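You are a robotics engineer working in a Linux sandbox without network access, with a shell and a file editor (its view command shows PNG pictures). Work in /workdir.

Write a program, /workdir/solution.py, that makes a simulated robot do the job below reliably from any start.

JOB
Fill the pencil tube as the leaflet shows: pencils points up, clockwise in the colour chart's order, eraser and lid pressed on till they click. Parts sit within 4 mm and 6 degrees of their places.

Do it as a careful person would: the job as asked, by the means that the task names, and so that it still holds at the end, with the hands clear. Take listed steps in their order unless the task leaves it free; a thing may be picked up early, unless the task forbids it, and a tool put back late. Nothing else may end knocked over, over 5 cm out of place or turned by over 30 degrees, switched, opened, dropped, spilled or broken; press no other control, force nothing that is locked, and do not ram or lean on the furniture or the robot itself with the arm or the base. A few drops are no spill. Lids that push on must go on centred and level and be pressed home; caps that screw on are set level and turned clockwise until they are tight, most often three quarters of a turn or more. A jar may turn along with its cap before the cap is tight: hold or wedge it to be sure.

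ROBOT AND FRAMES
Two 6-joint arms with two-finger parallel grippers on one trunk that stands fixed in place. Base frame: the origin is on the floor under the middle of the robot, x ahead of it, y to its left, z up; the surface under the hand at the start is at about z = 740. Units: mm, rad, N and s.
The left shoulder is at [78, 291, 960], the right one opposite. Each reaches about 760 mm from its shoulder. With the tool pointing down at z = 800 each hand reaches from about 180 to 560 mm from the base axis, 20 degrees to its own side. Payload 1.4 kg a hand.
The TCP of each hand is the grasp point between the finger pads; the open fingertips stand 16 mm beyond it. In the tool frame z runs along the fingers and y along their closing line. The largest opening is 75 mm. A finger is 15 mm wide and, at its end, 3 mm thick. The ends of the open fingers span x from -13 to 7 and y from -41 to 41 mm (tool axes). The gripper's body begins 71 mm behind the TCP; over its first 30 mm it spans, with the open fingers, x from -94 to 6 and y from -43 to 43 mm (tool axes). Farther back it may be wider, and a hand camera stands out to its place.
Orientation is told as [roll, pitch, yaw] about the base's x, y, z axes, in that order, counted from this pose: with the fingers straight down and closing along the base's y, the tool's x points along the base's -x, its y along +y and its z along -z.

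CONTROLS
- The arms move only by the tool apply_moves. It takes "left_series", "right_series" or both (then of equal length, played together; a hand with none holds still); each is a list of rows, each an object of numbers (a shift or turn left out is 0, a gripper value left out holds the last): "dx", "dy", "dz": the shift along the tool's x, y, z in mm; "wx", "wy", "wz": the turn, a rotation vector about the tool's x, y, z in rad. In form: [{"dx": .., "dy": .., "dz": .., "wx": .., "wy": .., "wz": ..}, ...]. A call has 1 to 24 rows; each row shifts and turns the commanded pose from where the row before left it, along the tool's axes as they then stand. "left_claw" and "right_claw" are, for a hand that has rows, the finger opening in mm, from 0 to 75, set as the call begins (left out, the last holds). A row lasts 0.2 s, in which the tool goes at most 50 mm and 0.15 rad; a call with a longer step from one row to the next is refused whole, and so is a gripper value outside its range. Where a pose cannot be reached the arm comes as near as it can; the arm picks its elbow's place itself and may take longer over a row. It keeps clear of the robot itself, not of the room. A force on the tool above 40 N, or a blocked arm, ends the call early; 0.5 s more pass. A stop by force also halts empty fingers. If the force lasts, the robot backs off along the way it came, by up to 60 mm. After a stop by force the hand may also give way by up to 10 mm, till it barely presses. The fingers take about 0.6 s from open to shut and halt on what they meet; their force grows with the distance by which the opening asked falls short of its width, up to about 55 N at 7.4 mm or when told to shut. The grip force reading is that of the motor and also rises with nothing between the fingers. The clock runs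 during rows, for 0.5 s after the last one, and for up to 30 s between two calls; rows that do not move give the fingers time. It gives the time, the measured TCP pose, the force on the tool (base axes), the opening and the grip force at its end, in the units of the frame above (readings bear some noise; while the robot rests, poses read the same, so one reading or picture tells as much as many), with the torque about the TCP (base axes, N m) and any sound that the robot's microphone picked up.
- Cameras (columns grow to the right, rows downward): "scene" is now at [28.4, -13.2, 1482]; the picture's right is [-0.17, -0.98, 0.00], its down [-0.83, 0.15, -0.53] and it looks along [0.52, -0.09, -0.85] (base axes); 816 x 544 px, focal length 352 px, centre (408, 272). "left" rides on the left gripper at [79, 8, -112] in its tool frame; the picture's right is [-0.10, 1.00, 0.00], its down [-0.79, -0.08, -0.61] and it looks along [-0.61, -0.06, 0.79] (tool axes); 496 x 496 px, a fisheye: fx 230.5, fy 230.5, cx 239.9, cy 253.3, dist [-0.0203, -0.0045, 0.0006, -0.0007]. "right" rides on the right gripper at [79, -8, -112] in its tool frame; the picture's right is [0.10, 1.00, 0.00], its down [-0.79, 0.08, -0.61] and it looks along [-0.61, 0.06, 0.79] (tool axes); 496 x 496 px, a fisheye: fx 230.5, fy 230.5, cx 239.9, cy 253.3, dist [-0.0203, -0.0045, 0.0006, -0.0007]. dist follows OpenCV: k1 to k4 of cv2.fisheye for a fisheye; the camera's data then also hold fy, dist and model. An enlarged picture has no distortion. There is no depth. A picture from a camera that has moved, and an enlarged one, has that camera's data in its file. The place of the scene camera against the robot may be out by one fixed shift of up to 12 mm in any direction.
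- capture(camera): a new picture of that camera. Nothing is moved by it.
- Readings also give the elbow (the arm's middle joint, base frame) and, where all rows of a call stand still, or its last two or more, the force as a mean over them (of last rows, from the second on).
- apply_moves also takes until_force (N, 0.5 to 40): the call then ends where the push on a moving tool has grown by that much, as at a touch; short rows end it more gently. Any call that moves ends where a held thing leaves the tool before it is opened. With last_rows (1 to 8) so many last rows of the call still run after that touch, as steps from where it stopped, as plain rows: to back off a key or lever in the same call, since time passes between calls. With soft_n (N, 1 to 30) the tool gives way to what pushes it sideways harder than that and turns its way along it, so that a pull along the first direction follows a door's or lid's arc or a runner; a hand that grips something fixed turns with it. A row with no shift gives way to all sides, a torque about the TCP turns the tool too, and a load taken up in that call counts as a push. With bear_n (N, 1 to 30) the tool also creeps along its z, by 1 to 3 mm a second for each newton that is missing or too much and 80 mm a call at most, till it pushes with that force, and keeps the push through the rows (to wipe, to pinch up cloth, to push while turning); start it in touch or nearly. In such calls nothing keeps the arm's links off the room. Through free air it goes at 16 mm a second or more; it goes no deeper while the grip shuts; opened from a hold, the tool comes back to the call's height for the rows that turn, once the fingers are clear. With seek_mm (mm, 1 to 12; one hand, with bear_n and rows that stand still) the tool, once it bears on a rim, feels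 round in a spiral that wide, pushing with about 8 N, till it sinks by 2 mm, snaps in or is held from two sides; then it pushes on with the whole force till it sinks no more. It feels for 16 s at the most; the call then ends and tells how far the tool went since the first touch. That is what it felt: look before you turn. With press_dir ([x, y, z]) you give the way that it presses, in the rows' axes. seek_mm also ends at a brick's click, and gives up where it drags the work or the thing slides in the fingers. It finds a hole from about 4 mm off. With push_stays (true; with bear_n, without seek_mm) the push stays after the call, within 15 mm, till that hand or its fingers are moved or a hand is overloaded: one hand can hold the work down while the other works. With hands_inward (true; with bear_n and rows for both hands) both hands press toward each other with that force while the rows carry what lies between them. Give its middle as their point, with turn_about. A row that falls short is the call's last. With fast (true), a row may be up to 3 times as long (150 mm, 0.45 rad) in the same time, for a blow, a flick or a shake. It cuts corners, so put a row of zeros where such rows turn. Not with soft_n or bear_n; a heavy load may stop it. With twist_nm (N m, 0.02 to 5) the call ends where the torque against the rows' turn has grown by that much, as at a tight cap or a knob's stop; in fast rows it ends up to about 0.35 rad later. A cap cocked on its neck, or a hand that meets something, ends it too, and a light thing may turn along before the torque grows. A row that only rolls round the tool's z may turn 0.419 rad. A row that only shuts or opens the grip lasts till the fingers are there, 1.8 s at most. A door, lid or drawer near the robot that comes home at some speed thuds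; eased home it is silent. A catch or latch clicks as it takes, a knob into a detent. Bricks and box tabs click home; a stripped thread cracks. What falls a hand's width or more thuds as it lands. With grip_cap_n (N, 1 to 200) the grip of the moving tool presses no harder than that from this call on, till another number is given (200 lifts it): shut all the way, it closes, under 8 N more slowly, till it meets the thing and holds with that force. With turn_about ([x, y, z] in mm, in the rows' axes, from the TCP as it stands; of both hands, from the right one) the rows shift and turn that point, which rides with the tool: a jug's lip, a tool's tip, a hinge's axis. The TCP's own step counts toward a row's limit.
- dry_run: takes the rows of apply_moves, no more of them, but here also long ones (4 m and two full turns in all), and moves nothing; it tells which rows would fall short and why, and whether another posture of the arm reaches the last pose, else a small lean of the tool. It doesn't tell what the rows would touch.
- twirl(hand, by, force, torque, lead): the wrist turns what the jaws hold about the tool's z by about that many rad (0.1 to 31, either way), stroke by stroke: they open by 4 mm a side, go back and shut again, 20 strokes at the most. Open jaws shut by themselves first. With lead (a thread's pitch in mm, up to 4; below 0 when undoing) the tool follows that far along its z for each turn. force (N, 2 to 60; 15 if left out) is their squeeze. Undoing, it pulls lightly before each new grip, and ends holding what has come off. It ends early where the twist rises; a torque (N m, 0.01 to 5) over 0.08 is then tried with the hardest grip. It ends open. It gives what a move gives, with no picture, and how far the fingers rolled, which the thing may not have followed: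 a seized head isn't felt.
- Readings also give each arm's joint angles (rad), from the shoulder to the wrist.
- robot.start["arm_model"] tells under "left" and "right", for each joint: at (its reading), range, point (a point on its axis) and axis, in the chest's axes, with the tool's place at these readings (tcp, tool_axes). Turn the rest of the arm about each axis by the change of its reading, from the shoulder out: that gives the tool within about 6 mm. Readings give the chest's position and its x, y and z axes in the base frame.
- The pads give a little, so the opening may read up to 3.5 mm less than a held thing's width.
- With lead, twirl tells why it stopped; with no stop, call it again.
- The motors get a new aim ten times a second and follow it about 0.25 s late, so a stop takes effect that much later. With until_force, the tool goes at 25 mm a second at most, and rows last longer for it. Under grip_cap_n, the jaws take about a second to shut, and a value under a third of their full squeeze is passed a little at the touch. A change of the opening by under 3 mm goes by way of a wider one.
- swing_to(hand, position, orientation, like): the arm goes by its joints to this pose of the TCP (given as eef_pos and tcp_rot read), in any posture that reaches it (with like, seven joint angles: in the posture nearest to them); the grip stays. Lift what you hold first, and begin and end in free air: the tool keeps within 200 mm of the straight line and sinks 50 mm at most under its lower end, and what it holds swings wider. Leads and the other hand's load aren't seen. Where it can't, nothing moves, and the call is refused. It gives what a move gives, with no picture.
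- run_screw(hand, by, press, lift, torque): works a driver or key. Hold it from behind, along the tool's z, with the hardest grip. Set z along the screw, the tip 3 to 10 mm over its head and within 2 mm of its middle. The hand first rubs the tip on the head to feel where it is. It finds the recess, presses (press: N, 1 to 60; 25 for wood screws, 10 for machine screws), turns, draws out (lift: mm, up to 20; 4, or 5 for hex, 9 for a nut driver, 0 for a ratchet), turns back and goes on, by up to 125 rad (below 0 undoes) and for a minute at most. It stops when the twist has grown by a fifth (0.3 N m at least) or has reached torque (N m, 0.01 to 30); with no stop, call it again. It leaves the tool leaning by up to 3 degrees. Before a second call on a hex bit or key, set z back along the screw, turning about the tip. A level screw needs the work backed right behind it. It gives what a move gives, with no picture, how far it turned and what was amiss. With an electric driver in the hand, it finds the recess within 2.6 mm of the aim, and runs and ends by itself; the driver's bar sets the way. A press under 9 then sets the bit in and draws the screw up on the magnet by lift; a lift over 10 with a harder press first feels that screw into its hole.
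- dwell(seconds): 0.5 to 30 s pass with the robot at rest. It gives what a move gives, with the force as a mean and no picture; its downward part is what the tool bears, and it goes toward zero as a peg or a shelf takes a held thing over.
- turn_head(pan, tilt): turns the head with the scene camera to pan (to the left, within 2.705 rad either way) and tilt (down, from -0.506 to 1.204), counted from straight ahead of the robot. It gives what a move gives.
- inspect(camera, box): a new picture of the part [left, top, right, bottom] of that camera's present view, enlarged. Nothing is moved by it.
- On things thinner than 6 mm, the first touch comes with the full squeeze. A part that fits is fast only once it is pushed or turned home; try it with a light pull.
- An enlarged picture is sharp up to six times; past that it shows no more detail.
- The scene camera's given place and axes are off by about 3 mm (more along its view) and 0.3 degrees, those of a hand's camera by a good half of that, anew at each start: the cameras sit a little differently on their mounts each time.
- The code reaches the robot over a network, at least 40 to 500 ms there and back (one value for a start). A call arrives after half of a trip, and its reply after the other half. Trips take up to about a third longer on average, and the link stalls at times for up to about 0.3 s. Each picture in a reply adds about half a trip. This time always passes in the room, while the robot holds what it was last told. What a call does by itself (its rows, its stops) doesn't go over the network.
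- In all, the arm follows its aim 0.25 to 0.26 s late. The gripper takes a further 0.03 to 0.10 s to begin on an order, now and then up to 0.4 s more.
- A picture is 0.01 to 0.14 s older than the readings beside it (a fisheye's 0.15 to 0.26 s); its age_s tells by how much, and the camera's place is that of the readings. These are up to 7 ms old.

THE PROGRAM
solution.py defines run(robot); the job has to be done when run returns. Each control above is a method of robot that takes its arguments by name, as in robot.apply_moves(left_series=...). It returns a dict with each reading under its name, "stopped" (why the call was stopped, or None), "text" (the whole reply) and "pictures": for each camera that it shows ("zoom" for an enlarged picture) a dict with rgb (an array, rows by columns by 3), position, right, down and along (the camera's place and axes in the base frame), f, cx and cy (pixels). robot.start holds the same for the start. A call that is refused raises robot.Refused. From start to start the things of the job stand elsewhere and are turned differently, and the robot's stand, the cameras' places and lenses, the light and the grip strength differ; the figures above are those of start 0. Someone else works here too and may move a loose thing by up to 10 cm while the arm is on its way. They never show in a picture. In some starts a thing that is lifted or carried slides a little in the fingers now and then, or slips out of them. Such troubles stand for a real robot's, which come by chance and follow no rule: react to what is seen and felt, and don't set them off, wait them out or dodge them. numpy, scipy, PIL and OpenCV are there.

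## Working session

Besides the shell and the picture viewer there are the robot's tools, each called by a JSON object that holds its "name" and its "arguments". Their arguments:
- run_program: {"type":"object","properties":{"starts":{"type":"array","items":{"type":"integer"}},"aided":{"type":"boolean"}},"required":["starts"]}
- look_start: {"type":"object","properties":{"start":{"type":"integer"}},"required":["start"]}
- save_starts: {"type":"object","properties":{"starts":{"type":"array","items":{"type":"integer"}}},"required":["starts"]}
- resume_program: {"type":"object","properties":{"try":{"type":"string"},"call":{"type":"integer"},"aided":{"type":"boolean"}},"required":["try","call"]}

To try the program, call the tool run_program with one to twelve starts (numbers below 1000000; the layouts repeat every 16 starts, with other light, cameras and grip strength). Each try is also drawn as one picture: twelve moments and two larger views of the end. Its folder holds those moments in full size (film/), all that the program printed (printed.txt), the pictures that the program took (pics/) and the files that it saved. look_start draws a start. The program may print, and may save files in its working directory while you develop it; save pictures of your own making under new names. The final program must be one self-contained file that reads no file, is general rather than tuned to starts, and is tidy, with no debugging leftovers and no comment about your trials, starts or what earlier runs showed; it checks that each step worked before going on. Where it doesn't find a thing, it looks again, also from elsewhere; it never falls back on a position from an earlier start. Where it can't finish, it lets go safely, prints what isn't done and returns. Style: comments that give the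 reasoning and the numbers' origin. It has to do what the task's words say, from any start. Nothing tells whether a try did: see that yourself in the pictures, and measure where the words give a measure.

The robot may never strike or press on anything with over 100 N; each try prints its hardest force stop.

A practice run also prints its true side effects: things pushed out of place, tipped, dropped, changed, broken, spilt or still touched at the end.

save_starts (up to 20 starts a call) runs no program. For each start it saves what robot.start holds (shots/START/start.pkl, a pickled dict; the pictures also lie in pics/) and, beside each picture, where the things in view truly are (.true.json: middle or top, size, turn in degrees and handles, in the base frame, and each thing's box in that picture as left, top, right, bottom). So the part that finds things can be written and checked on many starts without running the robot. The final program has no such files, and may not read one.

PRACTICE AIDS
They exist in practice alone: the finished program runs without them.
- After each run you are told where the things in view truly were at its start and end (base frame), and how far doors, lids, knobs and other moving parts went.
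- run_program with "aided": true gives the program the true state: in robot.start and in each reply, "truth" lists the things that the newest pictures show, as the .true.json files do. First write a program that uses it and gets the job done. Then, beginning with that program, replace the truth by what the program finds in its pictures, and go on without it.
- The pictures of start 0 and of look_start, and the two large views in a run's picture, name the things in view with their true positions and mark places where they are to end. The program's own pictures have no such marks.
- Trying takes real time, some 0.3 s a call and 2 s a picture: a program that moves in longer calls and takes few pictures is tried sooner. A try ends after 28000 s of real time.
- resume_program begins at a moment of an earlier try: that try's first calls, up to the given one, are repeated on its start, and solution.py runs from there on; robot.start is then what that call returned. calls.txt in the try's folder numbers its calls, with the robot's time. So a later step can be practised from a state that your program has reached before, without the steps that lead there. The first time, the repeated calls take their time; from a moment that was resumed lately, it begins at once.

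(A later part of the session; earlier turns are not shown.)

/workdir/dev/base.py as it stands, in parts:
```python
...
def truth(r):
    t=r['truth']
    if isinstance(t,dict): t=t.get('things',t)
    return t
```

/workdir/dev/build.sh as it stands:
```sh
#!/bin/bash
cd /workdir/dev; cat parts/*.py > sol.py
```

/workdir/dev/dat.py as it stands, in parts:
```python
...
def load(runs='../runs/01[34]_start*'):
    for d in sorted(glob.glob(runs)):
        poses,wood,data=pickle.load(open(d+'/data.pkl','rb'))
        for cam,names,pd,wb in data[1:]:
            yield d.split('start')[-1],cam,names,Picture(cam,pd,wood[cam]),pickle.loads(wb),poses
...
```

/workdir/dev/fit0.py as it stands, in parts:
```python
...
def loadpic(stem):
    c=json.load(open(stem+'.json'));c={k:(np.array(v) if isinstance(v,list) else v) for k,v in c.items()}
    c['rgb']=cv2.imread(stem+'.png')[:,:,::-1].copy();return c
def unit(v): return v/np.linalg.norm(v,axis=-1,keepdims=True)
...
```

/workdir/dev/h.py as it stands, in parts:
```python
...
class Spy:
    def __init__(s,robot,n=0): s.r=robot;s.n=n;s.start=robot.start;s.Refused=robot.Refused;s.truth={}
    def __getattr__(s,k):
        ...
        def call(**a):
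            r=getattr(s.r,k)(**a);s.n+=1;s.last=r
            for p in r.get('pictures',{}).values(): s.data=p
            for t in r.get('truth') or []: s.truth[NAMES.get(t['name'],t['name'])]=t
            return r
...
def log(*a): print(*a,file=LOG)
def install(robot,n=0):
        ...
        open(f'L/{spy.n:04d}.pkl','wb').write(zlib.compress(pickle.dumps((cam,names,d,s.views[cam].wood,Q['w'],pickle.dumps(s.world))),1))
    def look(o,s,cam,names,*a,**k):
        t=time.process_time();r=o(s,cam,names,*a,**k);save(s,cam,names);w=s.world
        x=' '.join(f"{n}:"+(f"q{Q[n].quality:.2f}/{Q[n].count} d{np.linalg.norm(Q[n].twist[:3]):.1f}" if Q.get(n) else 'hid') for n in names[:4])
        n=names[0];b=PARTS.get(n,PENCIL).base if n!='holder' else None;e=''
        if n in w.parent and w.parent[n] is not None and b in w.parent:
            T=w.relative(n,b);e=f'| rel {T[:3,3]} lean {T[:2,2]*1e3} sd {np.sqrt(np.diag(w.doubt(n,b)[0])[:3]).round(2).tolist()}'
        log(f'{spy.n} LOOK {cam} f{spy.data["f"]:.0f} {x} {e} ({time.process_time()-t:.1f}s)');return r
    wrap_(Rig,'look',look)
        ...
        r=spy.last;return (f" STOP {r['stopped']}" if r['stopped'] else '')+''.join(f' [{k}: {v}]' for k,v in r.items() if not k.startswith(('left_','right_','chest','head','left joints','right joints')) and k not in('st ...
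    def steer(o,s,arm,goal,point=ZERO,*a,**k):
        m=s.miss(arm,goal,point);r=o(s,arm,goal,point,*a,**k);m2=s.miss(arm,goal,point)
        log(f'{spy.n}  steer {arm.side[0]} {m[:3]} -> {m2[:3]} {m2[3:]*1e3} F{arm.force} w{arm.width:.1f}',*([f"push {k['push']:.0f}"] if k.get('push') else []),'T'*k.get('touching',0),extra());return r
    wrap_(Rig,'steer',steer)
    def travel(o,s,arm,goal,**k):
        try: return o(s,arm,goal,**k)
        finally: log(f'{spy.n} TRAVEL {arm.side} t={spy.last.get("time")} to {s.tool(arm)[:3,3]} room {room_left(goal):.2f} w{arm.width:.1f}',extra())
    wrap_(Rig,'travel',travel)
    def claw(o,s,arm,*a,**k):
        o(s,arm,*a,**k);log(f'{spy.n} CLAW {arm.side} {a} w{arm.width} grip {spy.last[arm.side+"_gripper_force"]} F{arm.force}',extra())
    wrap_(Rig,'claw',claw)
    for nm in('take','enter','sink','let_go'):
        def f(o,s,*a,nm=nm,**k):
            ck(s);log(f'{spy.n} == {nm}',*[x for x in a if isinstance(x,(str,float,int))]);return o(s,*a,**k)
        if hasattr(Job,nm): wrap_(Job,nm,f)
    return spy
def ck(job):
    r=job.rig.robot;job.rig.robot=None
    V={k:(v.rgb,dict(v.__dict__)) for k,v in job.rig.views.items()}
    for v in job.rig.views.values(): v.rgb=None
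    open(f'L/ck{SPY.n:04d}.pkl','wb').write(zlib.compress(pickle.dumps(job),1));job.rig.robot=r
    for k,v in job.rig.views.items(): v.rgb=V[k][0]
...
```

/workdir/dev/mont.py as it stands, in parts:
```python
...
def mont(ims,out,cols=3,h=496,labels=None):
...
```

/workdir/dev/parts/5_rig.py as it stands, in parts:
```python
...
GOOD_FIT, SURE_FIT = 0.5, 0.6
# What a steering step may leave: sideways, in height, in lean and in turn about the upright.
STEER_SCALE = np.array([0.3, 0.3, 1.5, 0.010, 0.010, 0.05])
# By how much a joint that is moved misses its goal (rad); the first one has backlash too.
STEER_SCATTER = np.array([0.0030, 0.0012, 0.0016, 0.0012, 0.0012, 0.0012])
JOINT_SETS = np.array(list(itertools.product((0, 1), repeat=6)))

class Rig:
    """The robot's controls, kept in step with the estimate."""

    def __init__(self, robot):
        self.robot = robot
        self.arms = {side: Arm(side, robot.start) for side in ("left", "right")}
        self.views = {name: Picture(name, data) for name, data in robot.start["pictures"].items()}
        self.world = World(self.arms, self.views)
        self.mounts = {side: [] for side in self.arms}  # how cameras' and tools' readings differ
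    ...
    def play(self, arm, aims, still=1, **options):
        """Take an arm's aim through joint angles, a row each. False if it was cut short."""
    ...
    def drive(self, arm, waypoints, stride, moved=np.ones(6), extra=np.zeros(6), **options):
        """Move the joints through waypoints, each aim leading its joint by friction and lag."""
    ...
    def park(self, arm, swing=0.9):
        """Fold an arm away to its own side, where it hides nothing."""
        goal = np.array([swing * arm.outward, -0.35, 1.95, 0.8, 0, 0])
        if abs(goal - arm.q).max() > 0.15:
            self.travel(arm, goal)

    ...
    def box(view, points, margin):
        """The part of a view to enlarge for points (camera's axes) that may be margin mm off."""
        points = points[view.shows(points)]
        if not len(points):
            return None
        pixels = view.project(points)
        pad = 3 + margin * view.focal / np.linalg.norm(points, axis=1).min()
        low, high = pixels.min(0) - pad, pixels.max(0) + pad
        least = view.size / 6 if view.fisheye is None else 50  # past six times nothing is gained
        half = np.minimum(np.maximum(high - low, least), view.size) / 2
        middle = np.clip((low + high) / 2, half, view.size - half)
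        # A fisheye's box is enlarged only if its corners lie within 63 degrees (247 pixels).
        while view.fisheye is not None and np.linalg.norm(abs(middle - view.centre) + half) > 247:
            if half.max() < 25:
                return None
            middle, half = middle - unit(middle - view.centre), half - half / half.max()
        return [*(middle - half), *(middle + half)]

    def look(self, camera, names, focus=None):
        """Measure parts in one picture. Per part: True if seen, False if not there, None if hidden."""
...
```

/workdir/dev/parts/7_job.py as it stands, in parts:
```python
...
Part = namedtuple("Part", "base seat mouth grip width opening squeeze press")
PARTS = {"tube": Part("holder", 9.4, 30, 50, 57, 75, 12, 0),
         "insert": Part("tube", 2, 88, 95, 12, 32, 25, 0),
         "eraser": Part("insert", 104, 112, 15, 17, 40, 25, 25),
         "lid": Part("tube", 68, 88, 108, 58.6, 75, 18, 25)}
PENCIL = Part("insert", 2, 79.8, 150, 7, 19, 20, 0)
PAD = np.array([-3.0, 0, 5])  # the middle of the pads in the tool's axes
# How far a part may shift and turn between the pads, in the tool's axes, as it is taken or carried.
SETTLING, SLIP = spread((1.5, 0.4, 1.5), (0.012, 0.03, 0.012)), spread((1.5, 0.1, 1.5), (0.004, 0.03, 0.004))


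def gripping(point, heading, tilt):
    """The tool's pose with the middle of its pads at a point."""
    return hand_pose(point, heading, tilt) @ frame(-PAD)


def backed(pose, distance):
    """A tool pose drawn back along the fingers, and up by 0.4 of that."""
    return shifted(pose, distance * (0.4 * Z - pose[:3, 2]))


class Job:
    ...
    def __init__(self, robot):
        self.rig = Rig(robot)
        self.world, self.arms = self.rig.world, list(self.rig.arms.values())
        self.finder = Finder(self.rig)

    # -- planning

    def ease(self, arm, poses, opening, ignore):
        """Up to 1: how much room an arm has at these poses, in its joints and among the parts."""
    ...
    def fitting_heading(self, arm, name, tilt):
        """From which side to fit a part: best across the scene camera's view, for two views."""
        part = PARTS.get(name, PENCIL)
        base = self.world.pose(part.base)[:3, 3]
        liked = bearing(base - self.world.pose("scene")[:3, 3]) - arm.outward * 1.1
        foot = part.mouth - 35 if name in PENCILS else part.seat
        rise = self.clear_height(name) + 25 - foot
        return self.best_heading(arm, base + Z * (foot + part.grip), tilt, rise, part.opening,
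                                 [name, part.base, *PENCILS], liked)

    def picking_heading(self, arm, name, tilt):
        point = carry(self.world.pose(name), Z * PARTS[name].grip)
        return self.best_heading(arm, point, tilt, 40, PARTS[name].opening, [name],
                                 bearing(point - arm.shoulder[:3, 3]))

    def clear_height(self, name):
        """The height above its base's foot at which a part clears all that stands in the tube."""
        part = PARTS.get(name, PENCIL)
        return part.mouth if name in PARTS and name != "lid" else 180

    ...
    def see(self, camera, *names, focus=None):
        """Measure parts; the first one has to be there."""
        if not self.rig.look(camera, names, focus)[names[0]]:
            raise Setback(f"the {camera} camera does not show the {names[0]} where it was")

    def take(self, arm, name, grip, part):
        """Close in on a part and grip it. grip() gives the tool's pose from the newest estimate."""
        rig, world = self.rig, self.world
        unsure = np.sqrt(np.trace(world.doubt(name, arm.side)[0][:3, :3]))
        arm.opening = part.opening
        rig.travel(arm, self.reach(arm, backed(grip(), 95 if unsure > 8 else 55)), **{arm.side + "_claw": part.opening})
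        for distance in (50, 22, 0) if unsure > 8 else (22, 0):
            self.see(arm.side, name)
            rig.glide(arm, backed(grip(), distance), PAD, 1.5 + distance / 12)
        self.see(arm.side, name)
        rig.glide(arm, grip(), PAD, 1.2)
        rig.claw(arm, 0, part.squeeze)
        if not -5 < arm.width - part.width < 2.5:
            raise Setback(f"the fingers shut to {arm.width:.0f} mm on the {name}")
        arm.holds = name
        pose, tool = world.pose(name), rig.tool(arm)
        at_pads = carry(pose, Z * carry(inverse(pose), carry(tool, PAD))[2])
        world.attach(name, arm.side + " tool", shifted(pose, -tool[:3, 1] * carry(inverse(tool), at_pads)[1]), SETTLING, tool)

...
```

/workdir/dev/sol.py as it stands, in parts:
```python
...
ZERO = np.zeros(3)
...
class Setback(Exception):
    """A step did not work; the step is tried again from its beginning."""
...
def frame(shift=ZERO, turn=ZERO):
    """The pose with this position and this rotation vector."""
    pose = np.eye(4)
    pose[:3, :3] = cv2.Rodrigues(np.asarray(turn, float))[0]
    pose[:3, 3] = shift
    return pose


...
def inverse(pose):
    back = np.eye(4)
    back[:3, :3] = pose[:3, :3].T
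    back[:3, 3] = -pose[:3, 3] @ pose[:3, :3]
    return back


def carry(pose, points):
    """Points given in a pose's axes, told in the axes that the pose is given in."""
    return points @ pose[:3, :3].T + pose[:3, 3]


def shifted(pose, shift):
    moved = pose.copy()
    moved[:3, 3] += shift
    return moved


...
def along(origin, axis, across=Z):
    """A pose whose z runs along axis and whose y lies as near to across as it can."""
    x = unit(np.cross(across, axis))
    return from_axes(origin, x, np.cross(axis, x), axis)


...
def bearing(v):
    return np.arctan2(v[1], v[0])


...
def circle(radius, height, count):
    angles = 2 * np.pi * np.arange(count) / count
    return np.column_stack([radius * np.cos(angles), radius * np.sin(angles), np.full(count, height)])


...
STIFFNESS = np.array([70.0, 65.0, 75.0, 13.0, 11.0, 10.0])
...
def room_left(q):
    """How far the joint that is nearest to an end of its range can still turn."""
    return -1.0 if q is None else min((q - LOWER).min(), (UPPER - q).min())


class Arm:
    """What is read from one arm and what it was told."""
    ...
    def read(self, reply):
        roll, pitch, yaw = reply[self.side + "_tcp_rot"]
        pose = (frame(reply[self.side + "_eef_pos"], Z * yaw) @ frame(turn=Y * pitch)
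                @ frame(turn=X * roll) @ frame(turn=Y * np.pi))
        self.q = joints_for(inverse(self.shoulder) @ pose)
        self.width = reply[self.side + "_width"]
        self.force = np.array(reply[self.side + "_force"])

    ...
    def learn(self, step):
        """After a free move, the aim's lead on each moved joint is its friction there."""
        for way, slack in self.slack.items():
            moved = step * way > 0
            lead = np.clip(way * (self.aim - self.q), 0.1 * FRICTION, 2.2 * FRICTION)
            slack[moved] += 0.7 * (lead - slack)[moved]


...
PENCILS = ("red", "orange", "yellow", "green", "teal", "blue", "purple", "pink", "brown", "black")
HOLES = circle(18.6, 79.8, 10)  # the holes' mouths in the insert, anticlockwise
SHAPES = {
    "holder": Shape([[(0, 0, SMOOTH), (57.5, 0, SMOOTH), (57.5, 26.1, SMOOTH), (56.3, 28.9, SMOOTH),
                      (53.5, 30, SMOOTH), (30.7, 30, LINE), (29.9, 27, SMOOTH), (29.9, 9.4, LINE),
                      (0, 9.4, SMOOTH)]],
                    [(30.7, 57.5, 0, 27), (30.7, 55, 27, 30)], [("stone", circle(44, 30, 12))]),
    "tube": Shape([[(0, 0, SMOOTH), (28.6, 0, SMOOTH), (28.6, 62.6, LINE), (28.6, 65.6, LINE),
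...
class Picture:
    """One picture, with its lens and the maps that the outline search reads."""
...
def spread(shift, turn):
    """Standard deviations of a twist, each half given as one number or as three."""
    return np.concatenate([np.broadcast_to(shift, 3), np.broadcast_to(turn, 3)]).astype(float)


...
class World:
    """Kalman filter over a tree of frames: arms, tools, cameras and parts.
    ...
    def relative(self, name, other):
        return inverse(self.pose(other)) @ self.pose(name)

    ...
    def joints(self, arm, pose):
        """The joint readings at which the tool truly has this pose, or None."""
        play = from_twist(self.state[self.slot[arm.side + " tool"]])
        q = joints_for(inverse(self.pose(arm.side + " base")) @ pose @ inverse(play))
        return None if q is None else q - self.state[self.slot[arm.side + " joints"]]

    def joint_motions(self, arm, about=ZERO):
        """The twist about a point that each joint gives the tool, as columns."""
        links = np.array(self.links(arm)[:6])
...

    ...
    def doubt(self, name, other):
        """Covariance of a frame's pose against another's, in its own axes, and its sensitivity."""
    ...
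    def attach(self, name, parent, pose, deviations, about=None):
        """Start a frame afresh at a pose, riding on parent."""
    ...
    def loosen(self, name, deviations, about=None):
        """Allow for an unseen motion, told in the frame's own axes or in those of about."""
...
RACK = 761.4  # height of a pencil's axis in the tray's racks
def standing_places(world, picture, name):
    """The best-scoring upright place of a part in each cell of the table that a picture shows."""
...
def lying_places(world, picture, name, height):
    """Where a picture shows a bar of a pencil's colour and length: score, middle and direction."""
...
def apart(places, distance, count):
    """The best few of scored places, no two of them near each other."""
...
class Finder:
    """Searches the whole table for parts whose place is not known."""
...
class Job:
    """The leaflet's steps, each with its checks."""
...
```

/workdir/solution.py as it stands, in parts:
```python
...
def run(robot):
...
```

```bash
cd /workdir/dev; tail -2 ../runs/016_start2/calls.txt; python3 - <<'E'
p='/workdir/dev/parts/5_rig.py';s=open(p).read()
s=s.replace('''# What a steering step may leave: sideways, in height, in lean and in turn about the upright.
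STEER_SCALE = np.array([0.3, 0.3, 1.5, 0.010, 0.010, 0.05])
''','')
i=s.index("    def steer(");j=s.index("    def claw(")
s=s[:i]+'''    def steer(self, arm, goal, point, allowed, stride, push=None):
        """One step toward a goal pose, weighing the miss at a point of the tool by what is allowed.

        Every joint that moves adds its own scatter, so the step uses just the set of joints that
        promises the least miss. In touch with something, push (N) leans the aims downward as well.
        """
        motions = self.world.joint_motions(arm, carry(self.tool(arm), point))
        scaled, miss = motions / allowed[:, None], self.miss(arm, goal, point) / allowed
        solvers = np.linalg.pinv(scaled * JOINT_SETS[:, None, :])
        steps = solvers @ miss
        scatter = STEER_SCATTER * np.where(steps * arm.last_way > 0, 1, 1.5) * JOINT_SETS
        cost = ((miss - steps @ scaled.T) ** 2).sum(1) + (scatter ** 2 * (scaled ** 2).sum(0)).sum(1)
        choice = 1 + np.argmin(cost[1:])
        step = steps[choice]
        step = step + solvers[choice] @ (self.miss(arm, goal, point, arm.q + step) / allowed)
        step = (step - np.clip(0.15 * step, -0.002, 0.002)) * JOINT_SETS[choice]  # short needs no turning back
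        if room_left(arm.q + step) < 0:
            raise Setback(f"the {arm.side} arm is at the end of its reach")
        extra = -(push or 0) * motions[2] / 1000 / STIFFNESS
        if not self.drive(arm, [arm.q + step], stride, JOINT_SETS[choice], extra, still=int(abs(step).max() > 0.004)):
            raise Setback(f"the {arm.side} hand was stopped")
        if push is None:
            arm.learn(step)

    def glide(self, arm, goal, point, within, turn=0.12, stride=14, leg=45):
        """Steer along a straight line, leg by leg, until the point is within so many mm."""
        allowed, tries = allowance(within, turn), 6
        while tries > 0:
            miss = self.miss(arm, goal, point)
            if max(np.linalg.norm((miss / allowed)[:2]), abs(miss / allowed)[2:].max()) < 1:
                return
            share = 1 / np.ceil(np.linalg.norm(miss[:3]) / leg + 1e-9)
            tries -= 1 if share == 1 else 0.2
            self.steer(arm, shifted(goal, (share - 1) * miss[:3]), point, allowed, stride)
        if np.linalg.norm(self.miss(arm, goal, point)[:3]) > 2 * within + 3:
            raise Setback(f"the {arm.side} hand was held up")

'''+s[j:]
s=s.replace('''class Rig:''','''def allowance(within, turn=0.12):
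    """The miss that may be left: sideways, in height, in lean and in turn about the upright."""
    return np.array([within, within, max(within, 2), *[min(0.012 + 0.008 * within, turn)] * 2, turn])


class Rig:''')
i=s.index("        # A fisheye's box is enlarged only");j=s.index("    def look(")
s=s[:i]+'''        # A fisheye's box is enlarged only if its corners lie within 63 degrees (247 pixels).
        for _ in range(12):
            if view.fisheye is None or np.linalg.norm(abs(middle - view.centre) + half) < 247:
                return [*(middle - half), *(middle + half)]
            middle, half = middle - unit(middle - view.centre), half - half / half.max()
        return None

'''+s[j:]
open(p,'w').write(s)

p='/workdir/dev/parts/7_job.py';s=open(p).read()
s=s.replace('''    """A tool pose drawn back along the fingers, and up by 0.4 of that."""
    return shifted(pose, distance * (0.4 * Z - pose[:3, 2]))''','''    """A tool pose drawn back between the planes of its pads, a little steeper than the fingers."""
    return pose @ frame(-distance * (Z + 0.25 * X))''')
s=s.replace('''PENCIL = Part("insert", 2, 79.8, 150, 7, 19, 20, 0)
''','''PENCIL = Part("insert", 2, 79.8, 150, 7, 19, 20, 0)
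PENCIL_DEPTH = 34  # any deeper, and the fingers would meet the points of the other pencils
# Where a pencil changes hands (given by the left hand): here all joints have 0.8 rad to spare.
HANDOVER = np.array([460.0, -17, 1000]), unit(np.array([0.113, -0.782, 0.614]))
''')
s=s.replace("foot = part.mouth - 35 if name","foot = part.mouth - PENCIL_DEPTH if name")
s=s.replace('''        self.finder = Finder(self.rig)
''','''        self.finder = Finder(self.rig)
        self.first_hole = None
''')
i=s.index("    def take(")
s=s[:i]+'''    def take(self, arm, name, grip, part, turn=0.12):
        """Close in on a part and grip it. grip() gives the tool's pose from the newest estimate."""
        rig, world = self.rig, self.world
        unsure = np.sqrt(np.trace(world.doubt(name, arm.side)[0][:3, :3])) > 8
        arm.opening = part.opening
        rig.travel(arm, self.reach(arm, backed(grip(), 110 if unsure else 65)), **{arm.side + "_claw": part.opening})
        for distance, within in ((60, 6), (24, 2.5), (0, 1.8))[0 if unsure else 1:]:
            self.see(arm.side, name)
            rig.glide(arm, backed(grip(), distance), PAD, within, turn)
        self.see(arm.side, name)
        rig.glide(arm, grip(), PAD, 2.2, turn)
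        rig.claw(arm, 0, part.squeeze)
        if not -5 < arm.width - part.width < 2.5:
            raise Setback(f"the fingers shut to {arm.width:.0f} mm on the {name}")
        arm.holds = name
        pose, tool = world.pose(name), rig.tool(arm)
        at_pads = carry(pose, Z * carry(inverse(pose), carry(tool, PAD))[2])
        centred = shifted(pose, -tool[:3, 1] * carry(inverse(tool), at_pads)[1])
        world.attach(name, arm.side + " tool", centred, SETTLING, tool)

    def reach(self, arm, pose):
        q = self.world.joints(arm, pose)
        if room_left(q) < 0.02:
            raise Setback(f"the {arm.side} arm cannot reach that far")
        return q

    def withdraw(self, arm, opening):
        """Open the fingers, draw them off the part and fold the arm away."""
        arm.holds = None
        self.rig.claw(arm, opening)
        self.rig.glide(arm, backed(self.rig.tool(arm), 48), PAD, 8, stride=20, leg=25)
        self.rig.park(arm)

    def over(self, arm, base, spot, heading):
        """The tool's pose that holds its part upright with the foot at a spot of the base."""
        foot, tool = self.world.pose(base) @ frame(spot), self.world.relative(arm.side + " tool", arm.holds)
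        return foot @ frame(turn=Z * (heading + np.pi / 2 - bearing((foot @ tool)[:3, 1]))) @ tool

    def on_load(self, arm, height=0):
        """The point of the held part's axis at a height above its foot, in the tool's axes."""
        return carry(self.world.relative(arm.holds, arm.side + " tool"), Z * height)

    def gauge(self, arm, base, mouth, cameras, slip):
        """Measure the held part together with its base; gives the foot's place from the mouth."""
        name, world = arm.holds, self.world
        world.loosen(name, slip * SLIP, self.rig.tool(arm))
        others = [base] if base == "holder" else [base, world.parent[base]]
        skin, sunk = SHAPES[name].skin, max(mouth[2] - world.relative(name, base)[2, 3], 0)
        focus = np.vstack([carry(world.pose(name), skin[(skin[:, 2] > sunk - 10) & (skin[:, 2] < sunk + 45)]),
                           carry(world.pose(base), circle(40, 30, 12) if base == "holder" else circle(29, 76, 12))])
        seen = [self.rig.look(camera, [name, *others], focus) for camera in cameras]
        if not any(view[name] for view in seen):
            raise Setback(f"the {name} is not seen in the hand")
        if not any(view[other] for view in seen for other in others):
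            raise Setback(f"the {base} is not where it was")
        return world.relative(name, base)[:3, 3] - mouth

    def approach(self, arm, base, mouth, heading):
        """Carry the held part over a mouth of its base and bring it down to 6 mm above that."""
        rig, name = self.rig, arm.holds
        top = self.clear_height(name) - mouth[2] + 25
        rig.travel(arm, self.reach(arm, self.over(arm, base, mouth + Z * top, heading)))
        self.world.loosen(name, SLIP, rig.tool(arm))
        self.see(arm.side, name)
        self.gauge(arm, base, mouth, ["scene"] if top > 30 else [arm.side], 0)
        if top > 30:  # down between the pencils, in short legs that stay within their 4 mm gaps
            for height, within in ((top - 15, 1.5), (top / 2, 2)):
                rig.glide(arm, self.over(arm, base, mouth + Z * height, heading), self.on_load(arm), within, leg=18)
            self.gauge(arm, base, mouth, [arm.side], 0.1)
        rig.glide(arm, self.over(arm, base, mouth + Z * 6, heading), self.on_load(arm), 2, leg=20)

    def sink(self, arm, base, mouth, heading, depth, press):
        """Lower the held part into a mouth. False if it lands on the rim or sticks on its way.

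        A step that makes no way is followed by a shorter one with more push: aiming far below
        what bears the part would only drive the hand sideways.
        """
        rig, world, name = self.rig, self.world, arm.holds
        clicks, leg, push, unseen = rig.clicks, 4.0, 0, 0
        height = world.relative(name, base)[2, 3] - mouth[2]
        while height > 1 - depth or press:
            goal = self.over(arm, base, mouth + Z * max(height - leg, -depth - 1), heading)
            rig.steer(arm, goal, self.on_load(arm, max(-height, 0)), allowance(0.6), 4, push)
            if press and rig.clicks > clicks:
                return True
            gone = height - (world.relative(name, base)[2, 3] - mouth[2])
            stalled, height, unseen = gone < min(0.3 * leg, 1), height - gone, unseen + gone
            leg, push = (2, push + 2 + push / 3) if stalled else (min(1.6 * leg, 9), push)
            if (stalled and push > 3) or unseen > 25:
                world.loosen(base, NUDGE)
                foot, unseen = self.gauge(arm, base, mouth, [arm.side], 0.5), 0
                height = foot[2]
                if push > max(press, 9) or (height > -2 and np.hypot(*foot[:2]) > 1.5):
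                    return height < 3 - depth and not press
        return True

    def insert(self, arm, base, mouth, heading, depth, press):
        """Line the held part up just above a mouth and sink it, afresh if it does not go in."""
        for _ in range(5):
            self.gauge(arm, base, mouth, [arm.side, "scene"], 0.3)
            self.rig.glide(arm, self.over(arm, base, mouth + Z * 2.5, heading), self.on_load(arm), 0.6, stride=4)
            if self.sink(arm, base, mouth, heading, depth, press):
                return
            self.rig.glide(arm, self.over(arm, base, mouth + Z * 5, heading), self.on_load(arm), 2.5, stride=5, leg=12)
        raise Setback(f"the {arm.holds} does not go home on the {base}")

    def check_seat(self, name, base, seat):
        """With the hands clear, measure that a part sits at its place on its base."""
        world = self.world
        world.attach(name, base, world.pose(base) @ frame(seat, Z * bearing(world.relative(name, base)[:, 0])),
                     spread((1, 1, 5), (0.015, 0.015, 0.1)))
        for other in {base, world.parent[base]} - {None, "holder"}:
            world.loosen(other, NUDGE)
        self.see("scene", name, base, focus=carry(world.pose(base), np.vstack([SHAPES[base].skin, SHAPES[name].skin + seat])))
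        if np.linalg.norm(world.relative(name, base)[:3, 3] - seat) > 3.5:
            raise Setback(f"the {name} does not sit home")

    # -- the steps

    def fit_part(self, name):
        rig, world, part = self.rig, self.world, PARTS[name]
        self.see("scene", name)
        options = [(min(self.picking_heading(arm, name, tilt)[0], self.fitting_heading(arm, name, tilt)[0])
                    - 0.5 * abs(tilt - 0.6), k, tilt)
                   for k, arm in enumerate(self.arms) for tilt in (0.45, 0.6, 0.75, 0.9, 1.05, 1.2)]
        merit, k, tilt = max(options)
        arm = self.arms[k]
        if merit < -0.6:
            raise Setback(f"no arm reaches both the {name} and the {part.base}")
        heading = self.picking_heading(arm, name, tilt)[1]
        self.take(arm, name, lambda: gripping(carry(world.pose(name), Z * part.grip), heading, tilt), part)
        rig.glide(arm, shifted(rig.tool(arm), 35 * Z), PAD, 8)
        heading = self.fitting_heading(arm, name, tilt)[1]
        self.approach(arm, part.base, Z * part.mouth, heading)
        self.insert(arm, part.base, Z * part.mouth, heading, part.mouth - part.seat, part.press)
        world.attach(name, part.base, world.pose(name), SETTLING)
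        self.withdraw(arm, part.opening)
        self.check_seat(name, part.base, Z * part.seat)

    def pencil_grip(self, name, tilt):
        """The grip on a lying pencil: between the racks, 50 mm from its blunt end."""
        pose = self.world.pose(name)
        return gripping(carry(pose, Z * 50), bearing(pose[:3, 2]), tilt)

    def hand_over(self, giver, taker, tilt):
        """Pass a pencil to the other hand, which takes it from above, next to its point."""
        rig, world, name = self.rig, self.world, giver.holds
        origin, axis = (v * [1, giver.outward, 1] for v in HANDOVER)
        held, options = world.relative(giver.side + " tool", name), []
        for spin in np.radians(np.arange(0, 360, 20)):
            pose = along(origin, axis) @ frame(turn=Z * spin)
            for flat in np.radians(np.arange(0, 360, 60)):  # the pads have to meet two flats
                grip = frame(turn=Z * flat) @ gripping(Z * PENCIL.grip, 0, tilt)
                room = min(room_left(world.joints(arm, backed(pose @ tool, distance)))
                           for arm, tool in ((giver, held), (taker, grip)) for distance in (0, 65))
                options.append((room, pose @ held, grip))
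        _, offer, grip = max(options, key=lambda option: option[0])
        rig.travel(giver, self.reach(giver, offer))
        world.loosen(name, SLIP, rig.tool(giver))
        self.see(giver.side, name)
        self.take(taker, name, lambda: world.pose(name) @ grip, PENCIL._replace(opening=30), 0.025)
        self.withdraw(giver, 30)

    def fit_pencil(self, name):
        rig, world = self.rig, self.world
        self.see("scene", name)
        options = []
        for giver, taker in (self.arms, self.arms[::-1]):
            picks = [(self.ease(giver, [grip, backed(grip, 65)], PENCIL.opening, PENCILS) - 0.5 * abs(tilt - 0.6), tilt)
                     for tilt in (0.45, 0.6, 0.75) for grip in [self.pencil_grip(name, tilt)]]
            fits = [(merit - 0.5 * abs(tilt - 0.8), tilt, heading) for tilt in (0.8, 0.95, 1.1, 1.25)
                    for merit, heading in [self.fitting_heading(taker, name, tilt)]]
            options.append((min(max(picks)[0], max(fits)[0]), giver, max(picks)[1], taker, *max(fits)[1:]))
        merit, giver, pick_tilt, taker, tilt, heading = max(options, key=lambda option: option[0])
        if self.first_hole is None:
            # The last holes, which are the hardest to see, are to face both cameras.
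            insert = world.pose("insert")
            open_side = bearing(unit(world.pose("scene")[:2, 3] - insert[:2, 3]) - [np.cos(heading), np.sin(heading)])
            self.first_hole = round((open_side - bearing(insert[:, 0])) / (2 * np.pi / 10) - 0.5)
        hole = HOLES[(self.first_hole - PENCILS.index(name)) % 10]
        self.take(giver, name, lambda: self.pencil_grip(name, pick_tilt), PENCIL, 0.025)
        rig.glide(giver, shifted(rig.tool(giver), 35 * Z), PAD, 8)
        self.hand_over(giver, taker, tilt)
        self.approach(taker, "insert", hole, heading)
        self.insert(taker, "insert", hole, heading, PENCIL_DEPTH, 0)
        seat = hole * [1, 1, 0] + Z * PENCIL.seat
        world.attach(name, "insert", world.pose("insert") @ frame(seat), SETTLING)
        self.withdraw(taker, PENCIL.opening)
        self.check_seat(name, "insert", seat)
'''
s=s.replace('''

def gripping(''','''# How far the tube and the insert can be nudged within their play.
NUDGE = spread((0.4, 0.4, 0.05), (0.005, 0.005, 0.03))


def gripping(''',1)
s=s.replace('112, 15, 17, 40, 25, 25)','112, 15, 17, 40, 40, 32)').replace('58.6, 75, 18, 25)','58.6, 75, 25, 32)')
open(p,'w').write(s)
p='/workdir/dev/h.py';s=open(p).read()
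s=s.replace('''def steer(o,s,arm,goal,point=ZERO,*a,**k):
        m=s.miss(arm,goal,point);r=o(s,arm,goal,point,*a,**k);m2=s.miss(arm,goal,point)
        log(f'{spy.n}  steer {arm.side[0]} {m[:3]} -> {m2[:3]} {m2[3:]*1e3} F{arm.force} w{arm.width:.1f}',*([f"push {k['push']:.0f}"] if k.get('push') else []),'T'*k.get('touching',0),extra());return r''',
'''def steer(o,s,arm,goal,point,allowed,stride,push=None):
        m=s.miss(arm,goal,point);f=lambda v,d=1:' '.join(f'{x:.{d}f}' for x in v)
        try: o(s,arm,goal,point,allowed,stride,push)
        finally:
            m2=s.miss(arm,goal,point)
            log(f'{spy.n}  s{arm.side[0]} {allowed[0]} {f(m[:3])} > {f(m2[:3])} r {f(m2[3:]*1e3,0)}',*([f"F {f(arm.force,0)} push {push:.0f} z {s.world.relative(arm.holds,PARTS.get(arm.holds,PENCIL).base)[2,3]:.1f}"] if push is not None else []),extra())''')
s=s.replace("('take','enter','sink','let_go')","('take','approach','insert','sink','withdraw','hand_over','check_seat')")
s=s.replace("r=getattr(s.r,k)(**a);s.n+=1;","t=time.time();r=getattr(s.r,k)(**a);s.wall[k]=s.wall.get(k,0)+np.array([time.time()-t,1]);s.n+=1;").replace("s.truth={}","s.truth={};s.wall={}")
s=s.replace("e=f'| rel {T[:3,3]} lean {T[:2,2]*1e3} sd {np.sqrt(np.diag(w.doubt(n,b)[0])[:3]).round(2).tolist()}'","e=f'| {T[:3,3]} lean {(T[:2,2]*1e3).astype(int)} sd {np.sqrt(np.diag(w.doubt(n,b)[0])[:3])}'").replace(" {e} ({time.process_time()-t:.1f}s)"," {e}")
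open(p,'w').write(s)
E
./build.sh; cat > prof.py <<'E'
from t1 import *
from fit0 import loadpic
import cProfile,pstats
st=pickle.load(open(f'../shots/2/start.pkl','rb'))
arms={k:Arm(k,st) for k in('left','right')};pics={k:Picture(k,v) for k,v in st['pictures'].items()}
for a in arms.values(): a.q=np.array([.9*a.outward,-.35,1.95,.8,0,0])
w=World(arms,pics)
T=[Picture('scene',loadpic(f'../runs/015_start2/pics/{k:03d}_zoom'),pics['scene'].wood) for k in range(1,10)]
mont([p.rgb.astype(np.uint8) for p in T],'../v/a.jpg',3,270)
def f():
    for n in('holder','tube','eraser'): print(n,[(round(a,2),b) for a,b in apart([e for p in T for e in standing_places(w,p,n)],20,3)])
    for n in('red','black'): print(n,[(round(a,2),b) for a,b,c in apart([e for p in T for e in lying_places(w,p,n,RACK)],15,3)])
cProfile.run('f()','/tmp/p');pstats.Stats('/tmp/p').sort_stats('cumtime').print_stats(16)
E
ls ../runs/015_start2/pics | head -5; python3 prof.py | cut -c1-170
```

```text
279 365.2 s inspect
280 365.6 s inspect
000_left.json
000_left.png
000_right.json
000_right.png
000_scene.jsonTraceback (most recent call last):
  File "/workdir/dev/prof.py", line 8, in <module>
    T=[Picture('scene',loadpic(f'../runs/015_start2/pics/{k:03d}_zoom'),pics['scene'].wood) for k in range(1,10)]
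                       ~~~~~~~^^^^^^^^^^^^^^^^^^^^^^^^^^^^^^^^^^^^^^^^^
  File "/workdir/dev/fit0.py", line 6, in loadpic
    c=json.load(open(stem+'.json'));c={k:(np.array(v) if isinstance(v,list) else v) for k,v in c.items()}
                ~~~~^^^^^^^^^^^^^^
FileNotFoundError: [Errno 2] No such file or directory: '../runs/015_start2/pics/001_zoom.json'
```

```bash
cd /workdir/dev; ls ../runs/015_start2/pics | grep png | head -8 | xargs; sed -i 's/range(1,10)/range(3,12)/' prof.py; python3 prof.py | cut -c1-170
cat > ../solution.py <<'E'
import sys
sys.path.insert(0,'/workdir/dev')
import h
from h import *
def run(robot):
    job=Job(install(robot));rig=job.rig;w=job.world;start=int(os.getcwd().split('start')[-1]);t0=time.time()
    steps={2:['eraser','lid'],4:['red','orange'],6:['eraser','red'],8:['lid'],13:['red','orange']}[start]
    try:
        for a in job.arms: rig.park(a)
        rig.robot.capture(camera='scene')
        for n,t in h.SPY.truth.items():
            if n in PENCILS:
                a=np.radians(t['yaw']+90);ax=np.array([np.cos(a),np.sin(a),0]);w.attach(n,None,along(np.array(t['centre'])+Z*.4-87.5*ax,ax,np.cross(Z,ax)),spread((.5,4,6),(.03,.004,.02)))
            elif n in SHAPES: w.attach(n,None,frame([*t['centre'][:2],t['foot_top_z'][0]],Z*np.radians(t['yaw'])),spread((5,5,.3 if n=='holder' else 3),(.003,.003,.1)))
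        rig.look('scene',['holder'])
        for n in('tube','insert',*steps):
            ck(job);log(h.SPY.n,'#####',n);(job.fit_pencil if n in PENCILS else job.fit_part)(n)
    except Exception: log(traceback.format_exc(limit=-2))
    log('wall',time.time()-t0,h.SPY.wall,'cpu',time.process_time())
E
```

```text
000_left.png 000_right.png 000_scene.png 004_zoom.png 005_zoom.png 006_zoom.png 007_zoom.png 008_zoom.png
Traceback (most recent call last):
  File "/workdir/dev/prof.py", line 8, in <module>
    T=[Picture('scene',loadpic(f'../runs/015_start2/pics/{k:03d}_zoom'),pics['scene'].wood) for k in range(3,12)]
                       ~~~~~~~^^^^^^^^^^^^^^^^^^^^^^^^^^^^^^^^^^^^^^^^^
  File "/workdir/dev/fit0.py", line 6, in loadpic
    c=json.load(open(stem+'.json'));c={k:(np.array(v) if isinstance(v,list) else v) for k,v in c.items()}
                ~~~~^^^^^^^^^^^^^^
FileNotFoundError: [Errno 2] No such file or directory: '../runs/015_start2/pics/003_zoom.json'
```

{"name": "run_program", "arguments": {"starts": [2,4,6,8,13], "aided": true}}

```text
start 2: the program ran to its end; ended at 159 s after 142 calls; force stops 1, the hardest at 40 N; side effects: none; picture: runs/017_start2/film.png
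truly, at the start (base frame, mm): round stone holder middle [459.0, -99.0, 755.0], turned 98.0 degrees; short card tube middle [550.0, -284.0, 790.0], turned 104.0 degrees; ten-hole insert middle [378.0, -262.0, 796.0], turned 13.0 degrees; red drawing pencil middle [520.0, 151.0, 761.0], turned -90.0 degrees; orange drawing pencil middle [520.0, 55.0, 761.0], turned -90.0 degrees; yellow drawing pencil middle [520.0, 223.0, 761.0], turned -90.0 degrees; green drawing pencil middle [520.0, 103.0, 761.0], turned -90.0 degrees; teal drawing pencil middle [520.0, 7.0, 761.0], turned -90.0 degrees; blue drawing pencil middle [520.0, 175.0, 761.0], turned -90.0 degrees; purple drawing pencil middle [520.0, 79.0, 761.0], turned -90.0 degrees; pink drawing pencil middle [520.0, 199.0, 761.0], turned -90.0 degrees; brown drawing pencil middle [520.0, 31.0, 761.0], turned -90.0 degrees; black drawing pencil middle [520.0, 127.0, 761.0], turned -90.0 degrees; round cap eraser middle [649.0, -183.0, 752.0], turned 30.0 degrees; tall clear lid middle [422.0, -488.0, 801.0], turned -89.0 degrees; pencil tray middle [520.0, 115.0, 750.0], turned -90.0 degrees
truly, at the end (base frame, mm): round stone holder middle [459.0, -99.0, 755.0], turned 98.0 degrees; short card tube middle [455.0, -103.0, 798.0], turned 136.0 degrees; ten-hole insert middle [453.0, -105.0, 814.0], turned 63.0 degrees; red drawing pencil middle [520.0, 151.0, 761.0], turned -90.0 degrees; orange drawing pencil middle [520.0, 55.0, 761.0], turned -90.0 degrees; yellow drawing pencil middle [520.0, 223.0, 761.0], turned -90.0 degrees; green drawing pencil middle [520.0, 103.0, 761.0], turned -90.0 degrees; teal drawing pencil middle [520.0, 7.0, 761.0], turned -90.0 degrees; blue drawing pencil middle [520.0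, 175.0, 761.0], turned -90.0 degrees; purple drawing pencil middle [520.0, 79.0, 761.0], turned -90.0 degrees; pink drawing pencil middle [520.0, 199.0, 761.0], turned -90.0 degrees; brown drawing pencil middle [520.0, 31.0, 761.0], turned -90.0 degrees; black drawing pencil middle [520.0, 127.0, 761.0], turned -90.0 degrees; round cap eraser middle [649.0, -183.0, 752.0], turned 30.0 degrees; tall clear lid middle [422.0, -488.0, 801.0], turned -89.0 degrees; tube tray middle [515.0, -290.0, 747.0], turned -90.0 degrees

start 4: the program ran to its end; ended at 122 s after 89 calls; force stops 0; side effects: pt insert is still touched; picture: runs/017_start4/film.png
truly, at the start (base frame, mm): round stone holder middle [515.0, -50.0, 755.0], turned -90.0 degrees; short card tube middle [551.0, -214.0, 790.0], turned 44.0 degrees; ten-hole insert middle [484.0, -303.0, 802.0], turned -153.0 degrees; red drawing pencil middle [526.0, 197.0, 761.0], turned -94.0 degrees; orange drawing pencil middle [519.0, 101.0, 761.0], turned -94.0 degrees; yellow drawing pencil middle [531.0, 268.0, 761.0], turned -94.0 degrees; green drawing pencil middle [523.0, 149.0, 761.0], turned -94.0 degrees; teal drawing pencil middle [516.0, 53.0, 761.0], turned -94.0 degrees; blue drawing pencil middle [528.0, 220.0, 761.0], turned -94.0 degrees; purple drawing pencil middle [521.0, 125.0, 761.0], turned -94.0 degrees; pink drawing pencil middle [529.0, 244.0, 761.0], turned -94.0 degrees; brown drawing pencil middle [518.0, 77.0, 761.0], turned -94.0 degrees; black drawing pencil middle [524.0, 173.0, 761.0], turned -94.0 degrees; round cap eraser middle [419.0, -77.0, 752.0], turned 163.0 degrees; tall clear lid middle [652.0, -217.0, 801.0], turned -168.0 degrees; pencil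 tray middle [524.0, 161.0, 750.0], turned -94.0 degrees
truly, at the end (base frame, mm): round stone holder middle [515.0, -50.0, 755.0], turned -90.0 degrees; short card tube middle [514.0, -52.0, 813.0], turned 67.0 degrees; ten-hole insert middle [515.0, -51.0, 895.0], turned -105.0 degrees; red drawing pencil middle [526.0, 197.0, 761.0], turned -94.0 degrees; orange drawing pencil middle [519.0, 101.0, 761.0], turned -94.0 degrees; yellow drawing pencil middle [531.0, 268.0, 761.0], turned -94.0 degrees; green drawing pencil middle [523.0, 149.0, 761.0], turned -94.0 degrees; teal drawing pencil middle [516.0, 53.0, 761.0], turned -94.0 degrees; blue drawing pencil middle [528.0, 220.0, 761.0], turned -94.0 degrees; purple drawing pencil middle [521.0, 125.0, 761.0], turned -94.0 degrees; pink drawing pencil middle [529.0, 244.0, 761.0], turned -94.0 degrees; brown drawing pencil middle [518.0, 77.0, 761.0], turned -94.0 degrees; black drawing pencil middle [524.0, 173.0, 761.0], turned -94.0 degrees; round cap eraser middle [419.0, -77.0, 752.0], turned 163.0 degrees; tall clear lid middle [652.0, -217.0, 801.0], turned -168.0 degrees; tube tray middle [506.0, -238.0, 747.0], turned -92.0 degrees

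start 6: the program ran to its end; ended at 202 s after 175 calls; force stops 0; side effects: pt eraser is still touched; picture: runs/017_start6/film.png
truly, at the start (base frame, mm): round stone holder middle [503.0, -148.0, 755.0], turned -88.0 degrees; short card tube middle [637.0, -201.0, 784.0], turned 144.0 degrees; ten-hole insert middle [650.0, -385.0, 796.0], turned 148.0 degrees; red drawing pencil middle [520.0, 101.0, 761.0], turned -90.0 degrees; orange drawing pencil middle [520.0, 5.0, 761.0], turned -90.0 degrees; yellow drawing pencil middle [520.0, 173.0, 761.0], turned -90.0 degrees; green drawing pencil middle [520.0, 53.0, 761.0], turned -90.0 degrees; teal drawing pencil middle [520.0, -43.0, 761.0], turned -90.0 degrees; blue drawing pencil middle [520.0, 125.0, 761.0], turned -90.0 degrees; purple drawing pencil middle [520.0, 29.0, 761.0], turned -90.0 degrees; pink drawing pencil middle [520.0, 149.0, 761.0], turned -90.0 degrees; brown drawing pencil middle [520.0, -19.0, 761.0], turned -90.0 degrees; black drawing pencil middle [520.0, 77.0, 761.0], turned -90.0 degrees; round cap eraser middle [493.0, -423.0, 758.0], turned -108.0 degrees; tall clear lid middle [485.0, -294.0, 807.0], turned 88.0 degrees; tube tray middle [515.0, -340.0, 747.0], turned -90.0 degrees
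truly, at the end (base frame, mm): round stone holder middle [503.0, -148.0, 755.0], turned -88.0 degrees; short card tube middle [505.0, -147.0, 795.0], turned -162.0 degrees; ten-hole insert middle [506.0, -146.0, 811.0], turned -168.0 degrees; red drawing pencil middle [520.0, 101.0, 761.0], turned -90.0 degrees; orange drawing pencil middle [520.0, 5.0, 761.0], turned -90.0 degrees; yellow drawing pencil middle [520.0, 173.0, 761.0], turned -90.0 degrees; green drawing pencil middle [520.0, 53.0, 761.0], turned -90.0 degrees; teal drawing pencil middle [520.0, -43.0, 761.0], turned -90.0 degrees; blue drawing pencil middle [520.0, 125.0, 761.0], turned -90.0 degrees; purple drawing pencil middle [520.0, 29.0, 761.0], turned -90.0 degrees; pink drawing pencil middle [520.0, 149.0, 761.0], turned -90.0 degrees; brown drawing pencil middle [520.0, -19.0, 761.0], turned -90.0 degrees; black drawing pencil middle [520.0, 77.0, 761.0], turned -90.0 degrees; round cap eraser middle [508.0, -146.0, 871.0], turned -42.0 degrees; tall clear lid middle [485.0, -294.0, 807.0], turned 88.0 degrees; tube tray middle [515.0, -340.0, 747.0], turned -90.0 degrees

start 8: the program ran to its end; ended at 169 s after 131 calls; force stops 0; side effects: pt lid is still touched; picture: runs/017_start8/film.png
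truly, at the start (base frame, mm): round stone holder middle [525.0, -153.0, 755.0], turned -93.0 degrees; short card tube middle [569.0, -305.0, 790.0], turned -108.0 degrees; ten-hole insert middle [358.0, -390.0, 796.0], turned -7.0 degrees; red drawing pencil middle [532.0, 104.0, 761.0], turned -85.0 degrees; orange drawing pencil middle [541.0, 8.0, 761.0], turned -85.0 degrees; yellow drawing pencil middle [525.0, 175.0, 761.0], turned -85.0 degrees; green drawing pencil middle [536.0, 56.0, 761.0], turned -85.0 degrees; teal drawing pencil middle [545.0, -40.0, 761.0], turned -85.0 degrees; blue drawing pencil middle [530.0, 127.0, 761.0], turned -85.0 degrees; purple drawing pencil middle [538.0, 32.0, 761.0], turned -85.0 degrees; pink drawing pencil middle [527.0, 151.0, 761.0], turned -85.0 degrees; brown drawing pencil middle [543.0, -16.0, 761.0], turned -85.0 degrees; black drawing pencil middle [534.0, 80.0, 761.0], turned -85.0 degrees; round cap eraser middle [625.0, -531.0, 752.0], turned 32.0 degrees; tall clear lid middle [401.0, -142.0, 801.0], turned -31.0 degrees; tube tray middle [515.0, -340.0, 747.0], turned -90.0 degrees
truly, at the end (base frame, mm): round stone holder middle [525.0, -153.0, 755.0], turned -93.0 degrees; short card tube middle [526.0, -151.0, 794.0], turned -53.0 degrees; ten-hole insert middle [526.0, -151.0, 810.0], turned 57.0 degrees; red drawing pencil middle [532.0, 104.0, 761.0], turned -85.0 degrees; orange drawing pencil middle [541.0, 8.0, 761.0], turned -85.0 degrees; yellow drawing pencil middle [525.0, 175.0, 761.0], turned -85.0 degrees; green drawing pencil middle [536.0, 56.0, 761.0], turned -85.0 degrees; teal drawing pencil middle [545.0, -40.0, 761.0], turned -85.0 degrees; blue drawing pencil middle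 [530.0, 127.0, 761.0], turned -85.0 degrees; purple drawing pencil middle [538.0, 32.0, 761.0], turned -85.0 degrees; pink drawing pencil middle [527.0, 151.0, 761.0], turned -85.0 degrees; brown drawing pencil middle [543.0, -16.0, 761.0], turned -85.0 degrees; black drawing pencil middle [534.0, 80.0, 761.0], turned -85.0 degrees; round cap eraser middle [625.0, -531.0, 752.0], turned 32.0 degrees; tall clear lid middle [527.0, -150.0, 880.0], turned -6.0 degrees; tube tray middle [515.0, -340.0, 747.0], turned -90.0 degrees

start 13: the program ran to its end; ended at 249 s after 187 calls; force stops 0; side effects: pt orange is still touched; picture: runs/017_start13/film.png
truly, at the start (base frame, mm): round stone holder middle [627.0, -152.0, 755.0], turned 5.0 degrees; short card tube middle [519.0, -206.0, 784.0], turned -5.0 degrees; ten-hole insert middle [345.0, -509.0, 796.0], turned -69.0 degrees; red drawing pencil middle [520.0, 101.0, 761.0], turned -90.0 degrees; orange drawing pencil middle [520.0, 5.0, 761.0], turned -90.0 degrees; yellow drawing pencil middle [520.0, 173.0, 761.0], turned -90.0 degrees; green drawing pencil middle [520.0, 53.0, 761.0], turned -90.0 degrees; teal drawing pencil middle [520.0, -43.0, 761.0], turned -90.0 degrees; blue drawing pencil middle [520.0, 125.0, 761.0], turned -90.0 degrees; purple drawing pencil middle [520.0, 29.0, 761.0], turned -90.0 degrees; pink drawing pencil middle [520.0, 149.0, 761.0], turned -90.0 degrees; brown drawing pencil middle [520.0, -19.0, 761.0], turned -90.0 degrees; black drawing pencil middle [520.0, 77.0, 761.0], turned -90.0 degrees; round cap eraser middle [510.0, -147.0, 752.0], turned -128.0 degrees; tall clear lid middle [532.0, -371.0, 807.0], turned -32.0 degrees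; tube tray middle [516.0, -340.0, 747.0], turned -90.0 degrees
truly, at the end (base frame, mm): round stone holder middle [627.0, -152.0, 755.0], turned 5.0 degrees; short card tube middle [627.0, -151.0, 794.0], turned 9.0 degrees; ten-hole insert middle [627.0, -151.0, 810.0], turned 20.0 degrees; red drawing pencil middle [609.0, -147.0, 844.0], turned -106.0 degrees; orange drawing pencil middle [614.0, -137.0, 983.0], turned -103.0 degrees; yellow drawing pencil middle [520.0, 173.0, 761.0], turned -90.0 degrees; green drawing pencil middle [520.0, 53.0, 761.0], turned -90.0 degrees; teal drawing pencil middle [520.0, -43.0, 761.0], turned -90.0 degrees; blue drawing pencil middle [520.0, 125.0, 761.0], turned -90.0 degrees; purple drawing pencil middle [520.0, 29.0, 761.0], turned -90.0 degrees; pink drawing pencil middle [520.0, 149.0, 761.0], turned -90.0 degrees; brown drawing pencil middle [520.0, -19.0, 761.0], turned -90.0 degrees; black drawing pencil middle [520.0, 77.0, 761.0], turned -90.0 degrees; round cap eraser middle [510.0, -147.0, 752.0], turned -128.0 degrees; tall clear lid middle [532.0, -371.0, 807.0], turned -32.0 degrees; colour chart middle [810.0, 32.0, 864.0], turned -92.0 degrees
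```

```bash
cd /workdir/runs; for d in 017*; do echo $d; grep -E '#####|Setback|Error|wall|STOP|sound|click' $d/log.txt | cut -c1-200; done
```

```text
017_start13
4 ##### tube
44 ##### insert
85 ##### red
146 ##### orange
    raise Setback(f"the {name} is not seen in the hand")
sol.Setback: the orange is not seen in the hand
wall 388.00461316108704 {'apply_moves': array([278.7, 130. ]), 'capture': array([2., 1.]), 'inspect': array([89.7, 56. ])} cpu 18.799057285
017_start2
4 ##### tube
38 CLAW right (75,) w74.4 grip 0.1 F[-2.  -0.9  3.1]  STOP stopped in row 1 (right hand): the force on the tool passed its limit at 40 N (the readings are from after the stop); the commanded pose is n
42 ##### insert
    raise Setback(f"the {arm.side} hand was held up")
sol.Setback: the right hand was held up
wall 262.3102180957794 {'apply_moves': array([199.2, 109. ]), 'capture': array([1.7, 1. ]), 'inspect': array([48., 32.])} cpu 14.469596174
017_start4
4 ##### tube
40 ##### insert
    raise Setback(f"the {name} is not seen in the hand")
sol.Setback: the insert is not seen in the hand
wall 203.5999300479889 {'apply_moves': array([142.6,  61. ]), 'capture': array([1.9, 1. ]), 'inspect': array([46.9, 27. ])} cpu 12.627578556
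017_start6
4 ##### tube
37 ##### insert
124 ##### eraser
175  sr 0.6 0.5 1.3 -1.7 > -2.4 -0.0 -2.8 r -12 0 -47 F -1 1 8 push 28 z 105.8  STOP stopped in row 3 (right hand): the arm was blocked; the commanded pose is now the measured one [stops so far: 1] [s
    raise Setback(f"the {arm.side} hand was stopped")
sol.Setback: the right hand was stopped
wall 344.2925593852997 {'apply_moves': array([251.2, 128. ]), 'capture': array([1.7, 1. ]), 'inspect': array([74.2, 46. ])} cpu 18.787614348
017_start8
4 ##### tube
41 ##### insert
85 ##### lid
131  sr 0.6 3.2 -1.0 2.4 > -4.3 -5.0 -2.3 r -24 25 57 F -2 -1 5 push 28 z 69.3  STOP stopped in row 3 (right hand): the arm was blocked; the commanded pose is now the measured one [stops so far: 1] [s
    raise Setback(f"the {arm.side} hand was stopped")
sol.Setback: the right hand was stopped
wall 292.47153759002686 {'apply_moves': array([207.8,  91. ]), 'capture': array([1.9, 1. ]), 'inspect': array([66.8, 39. ])} cpu 16.815096988
```

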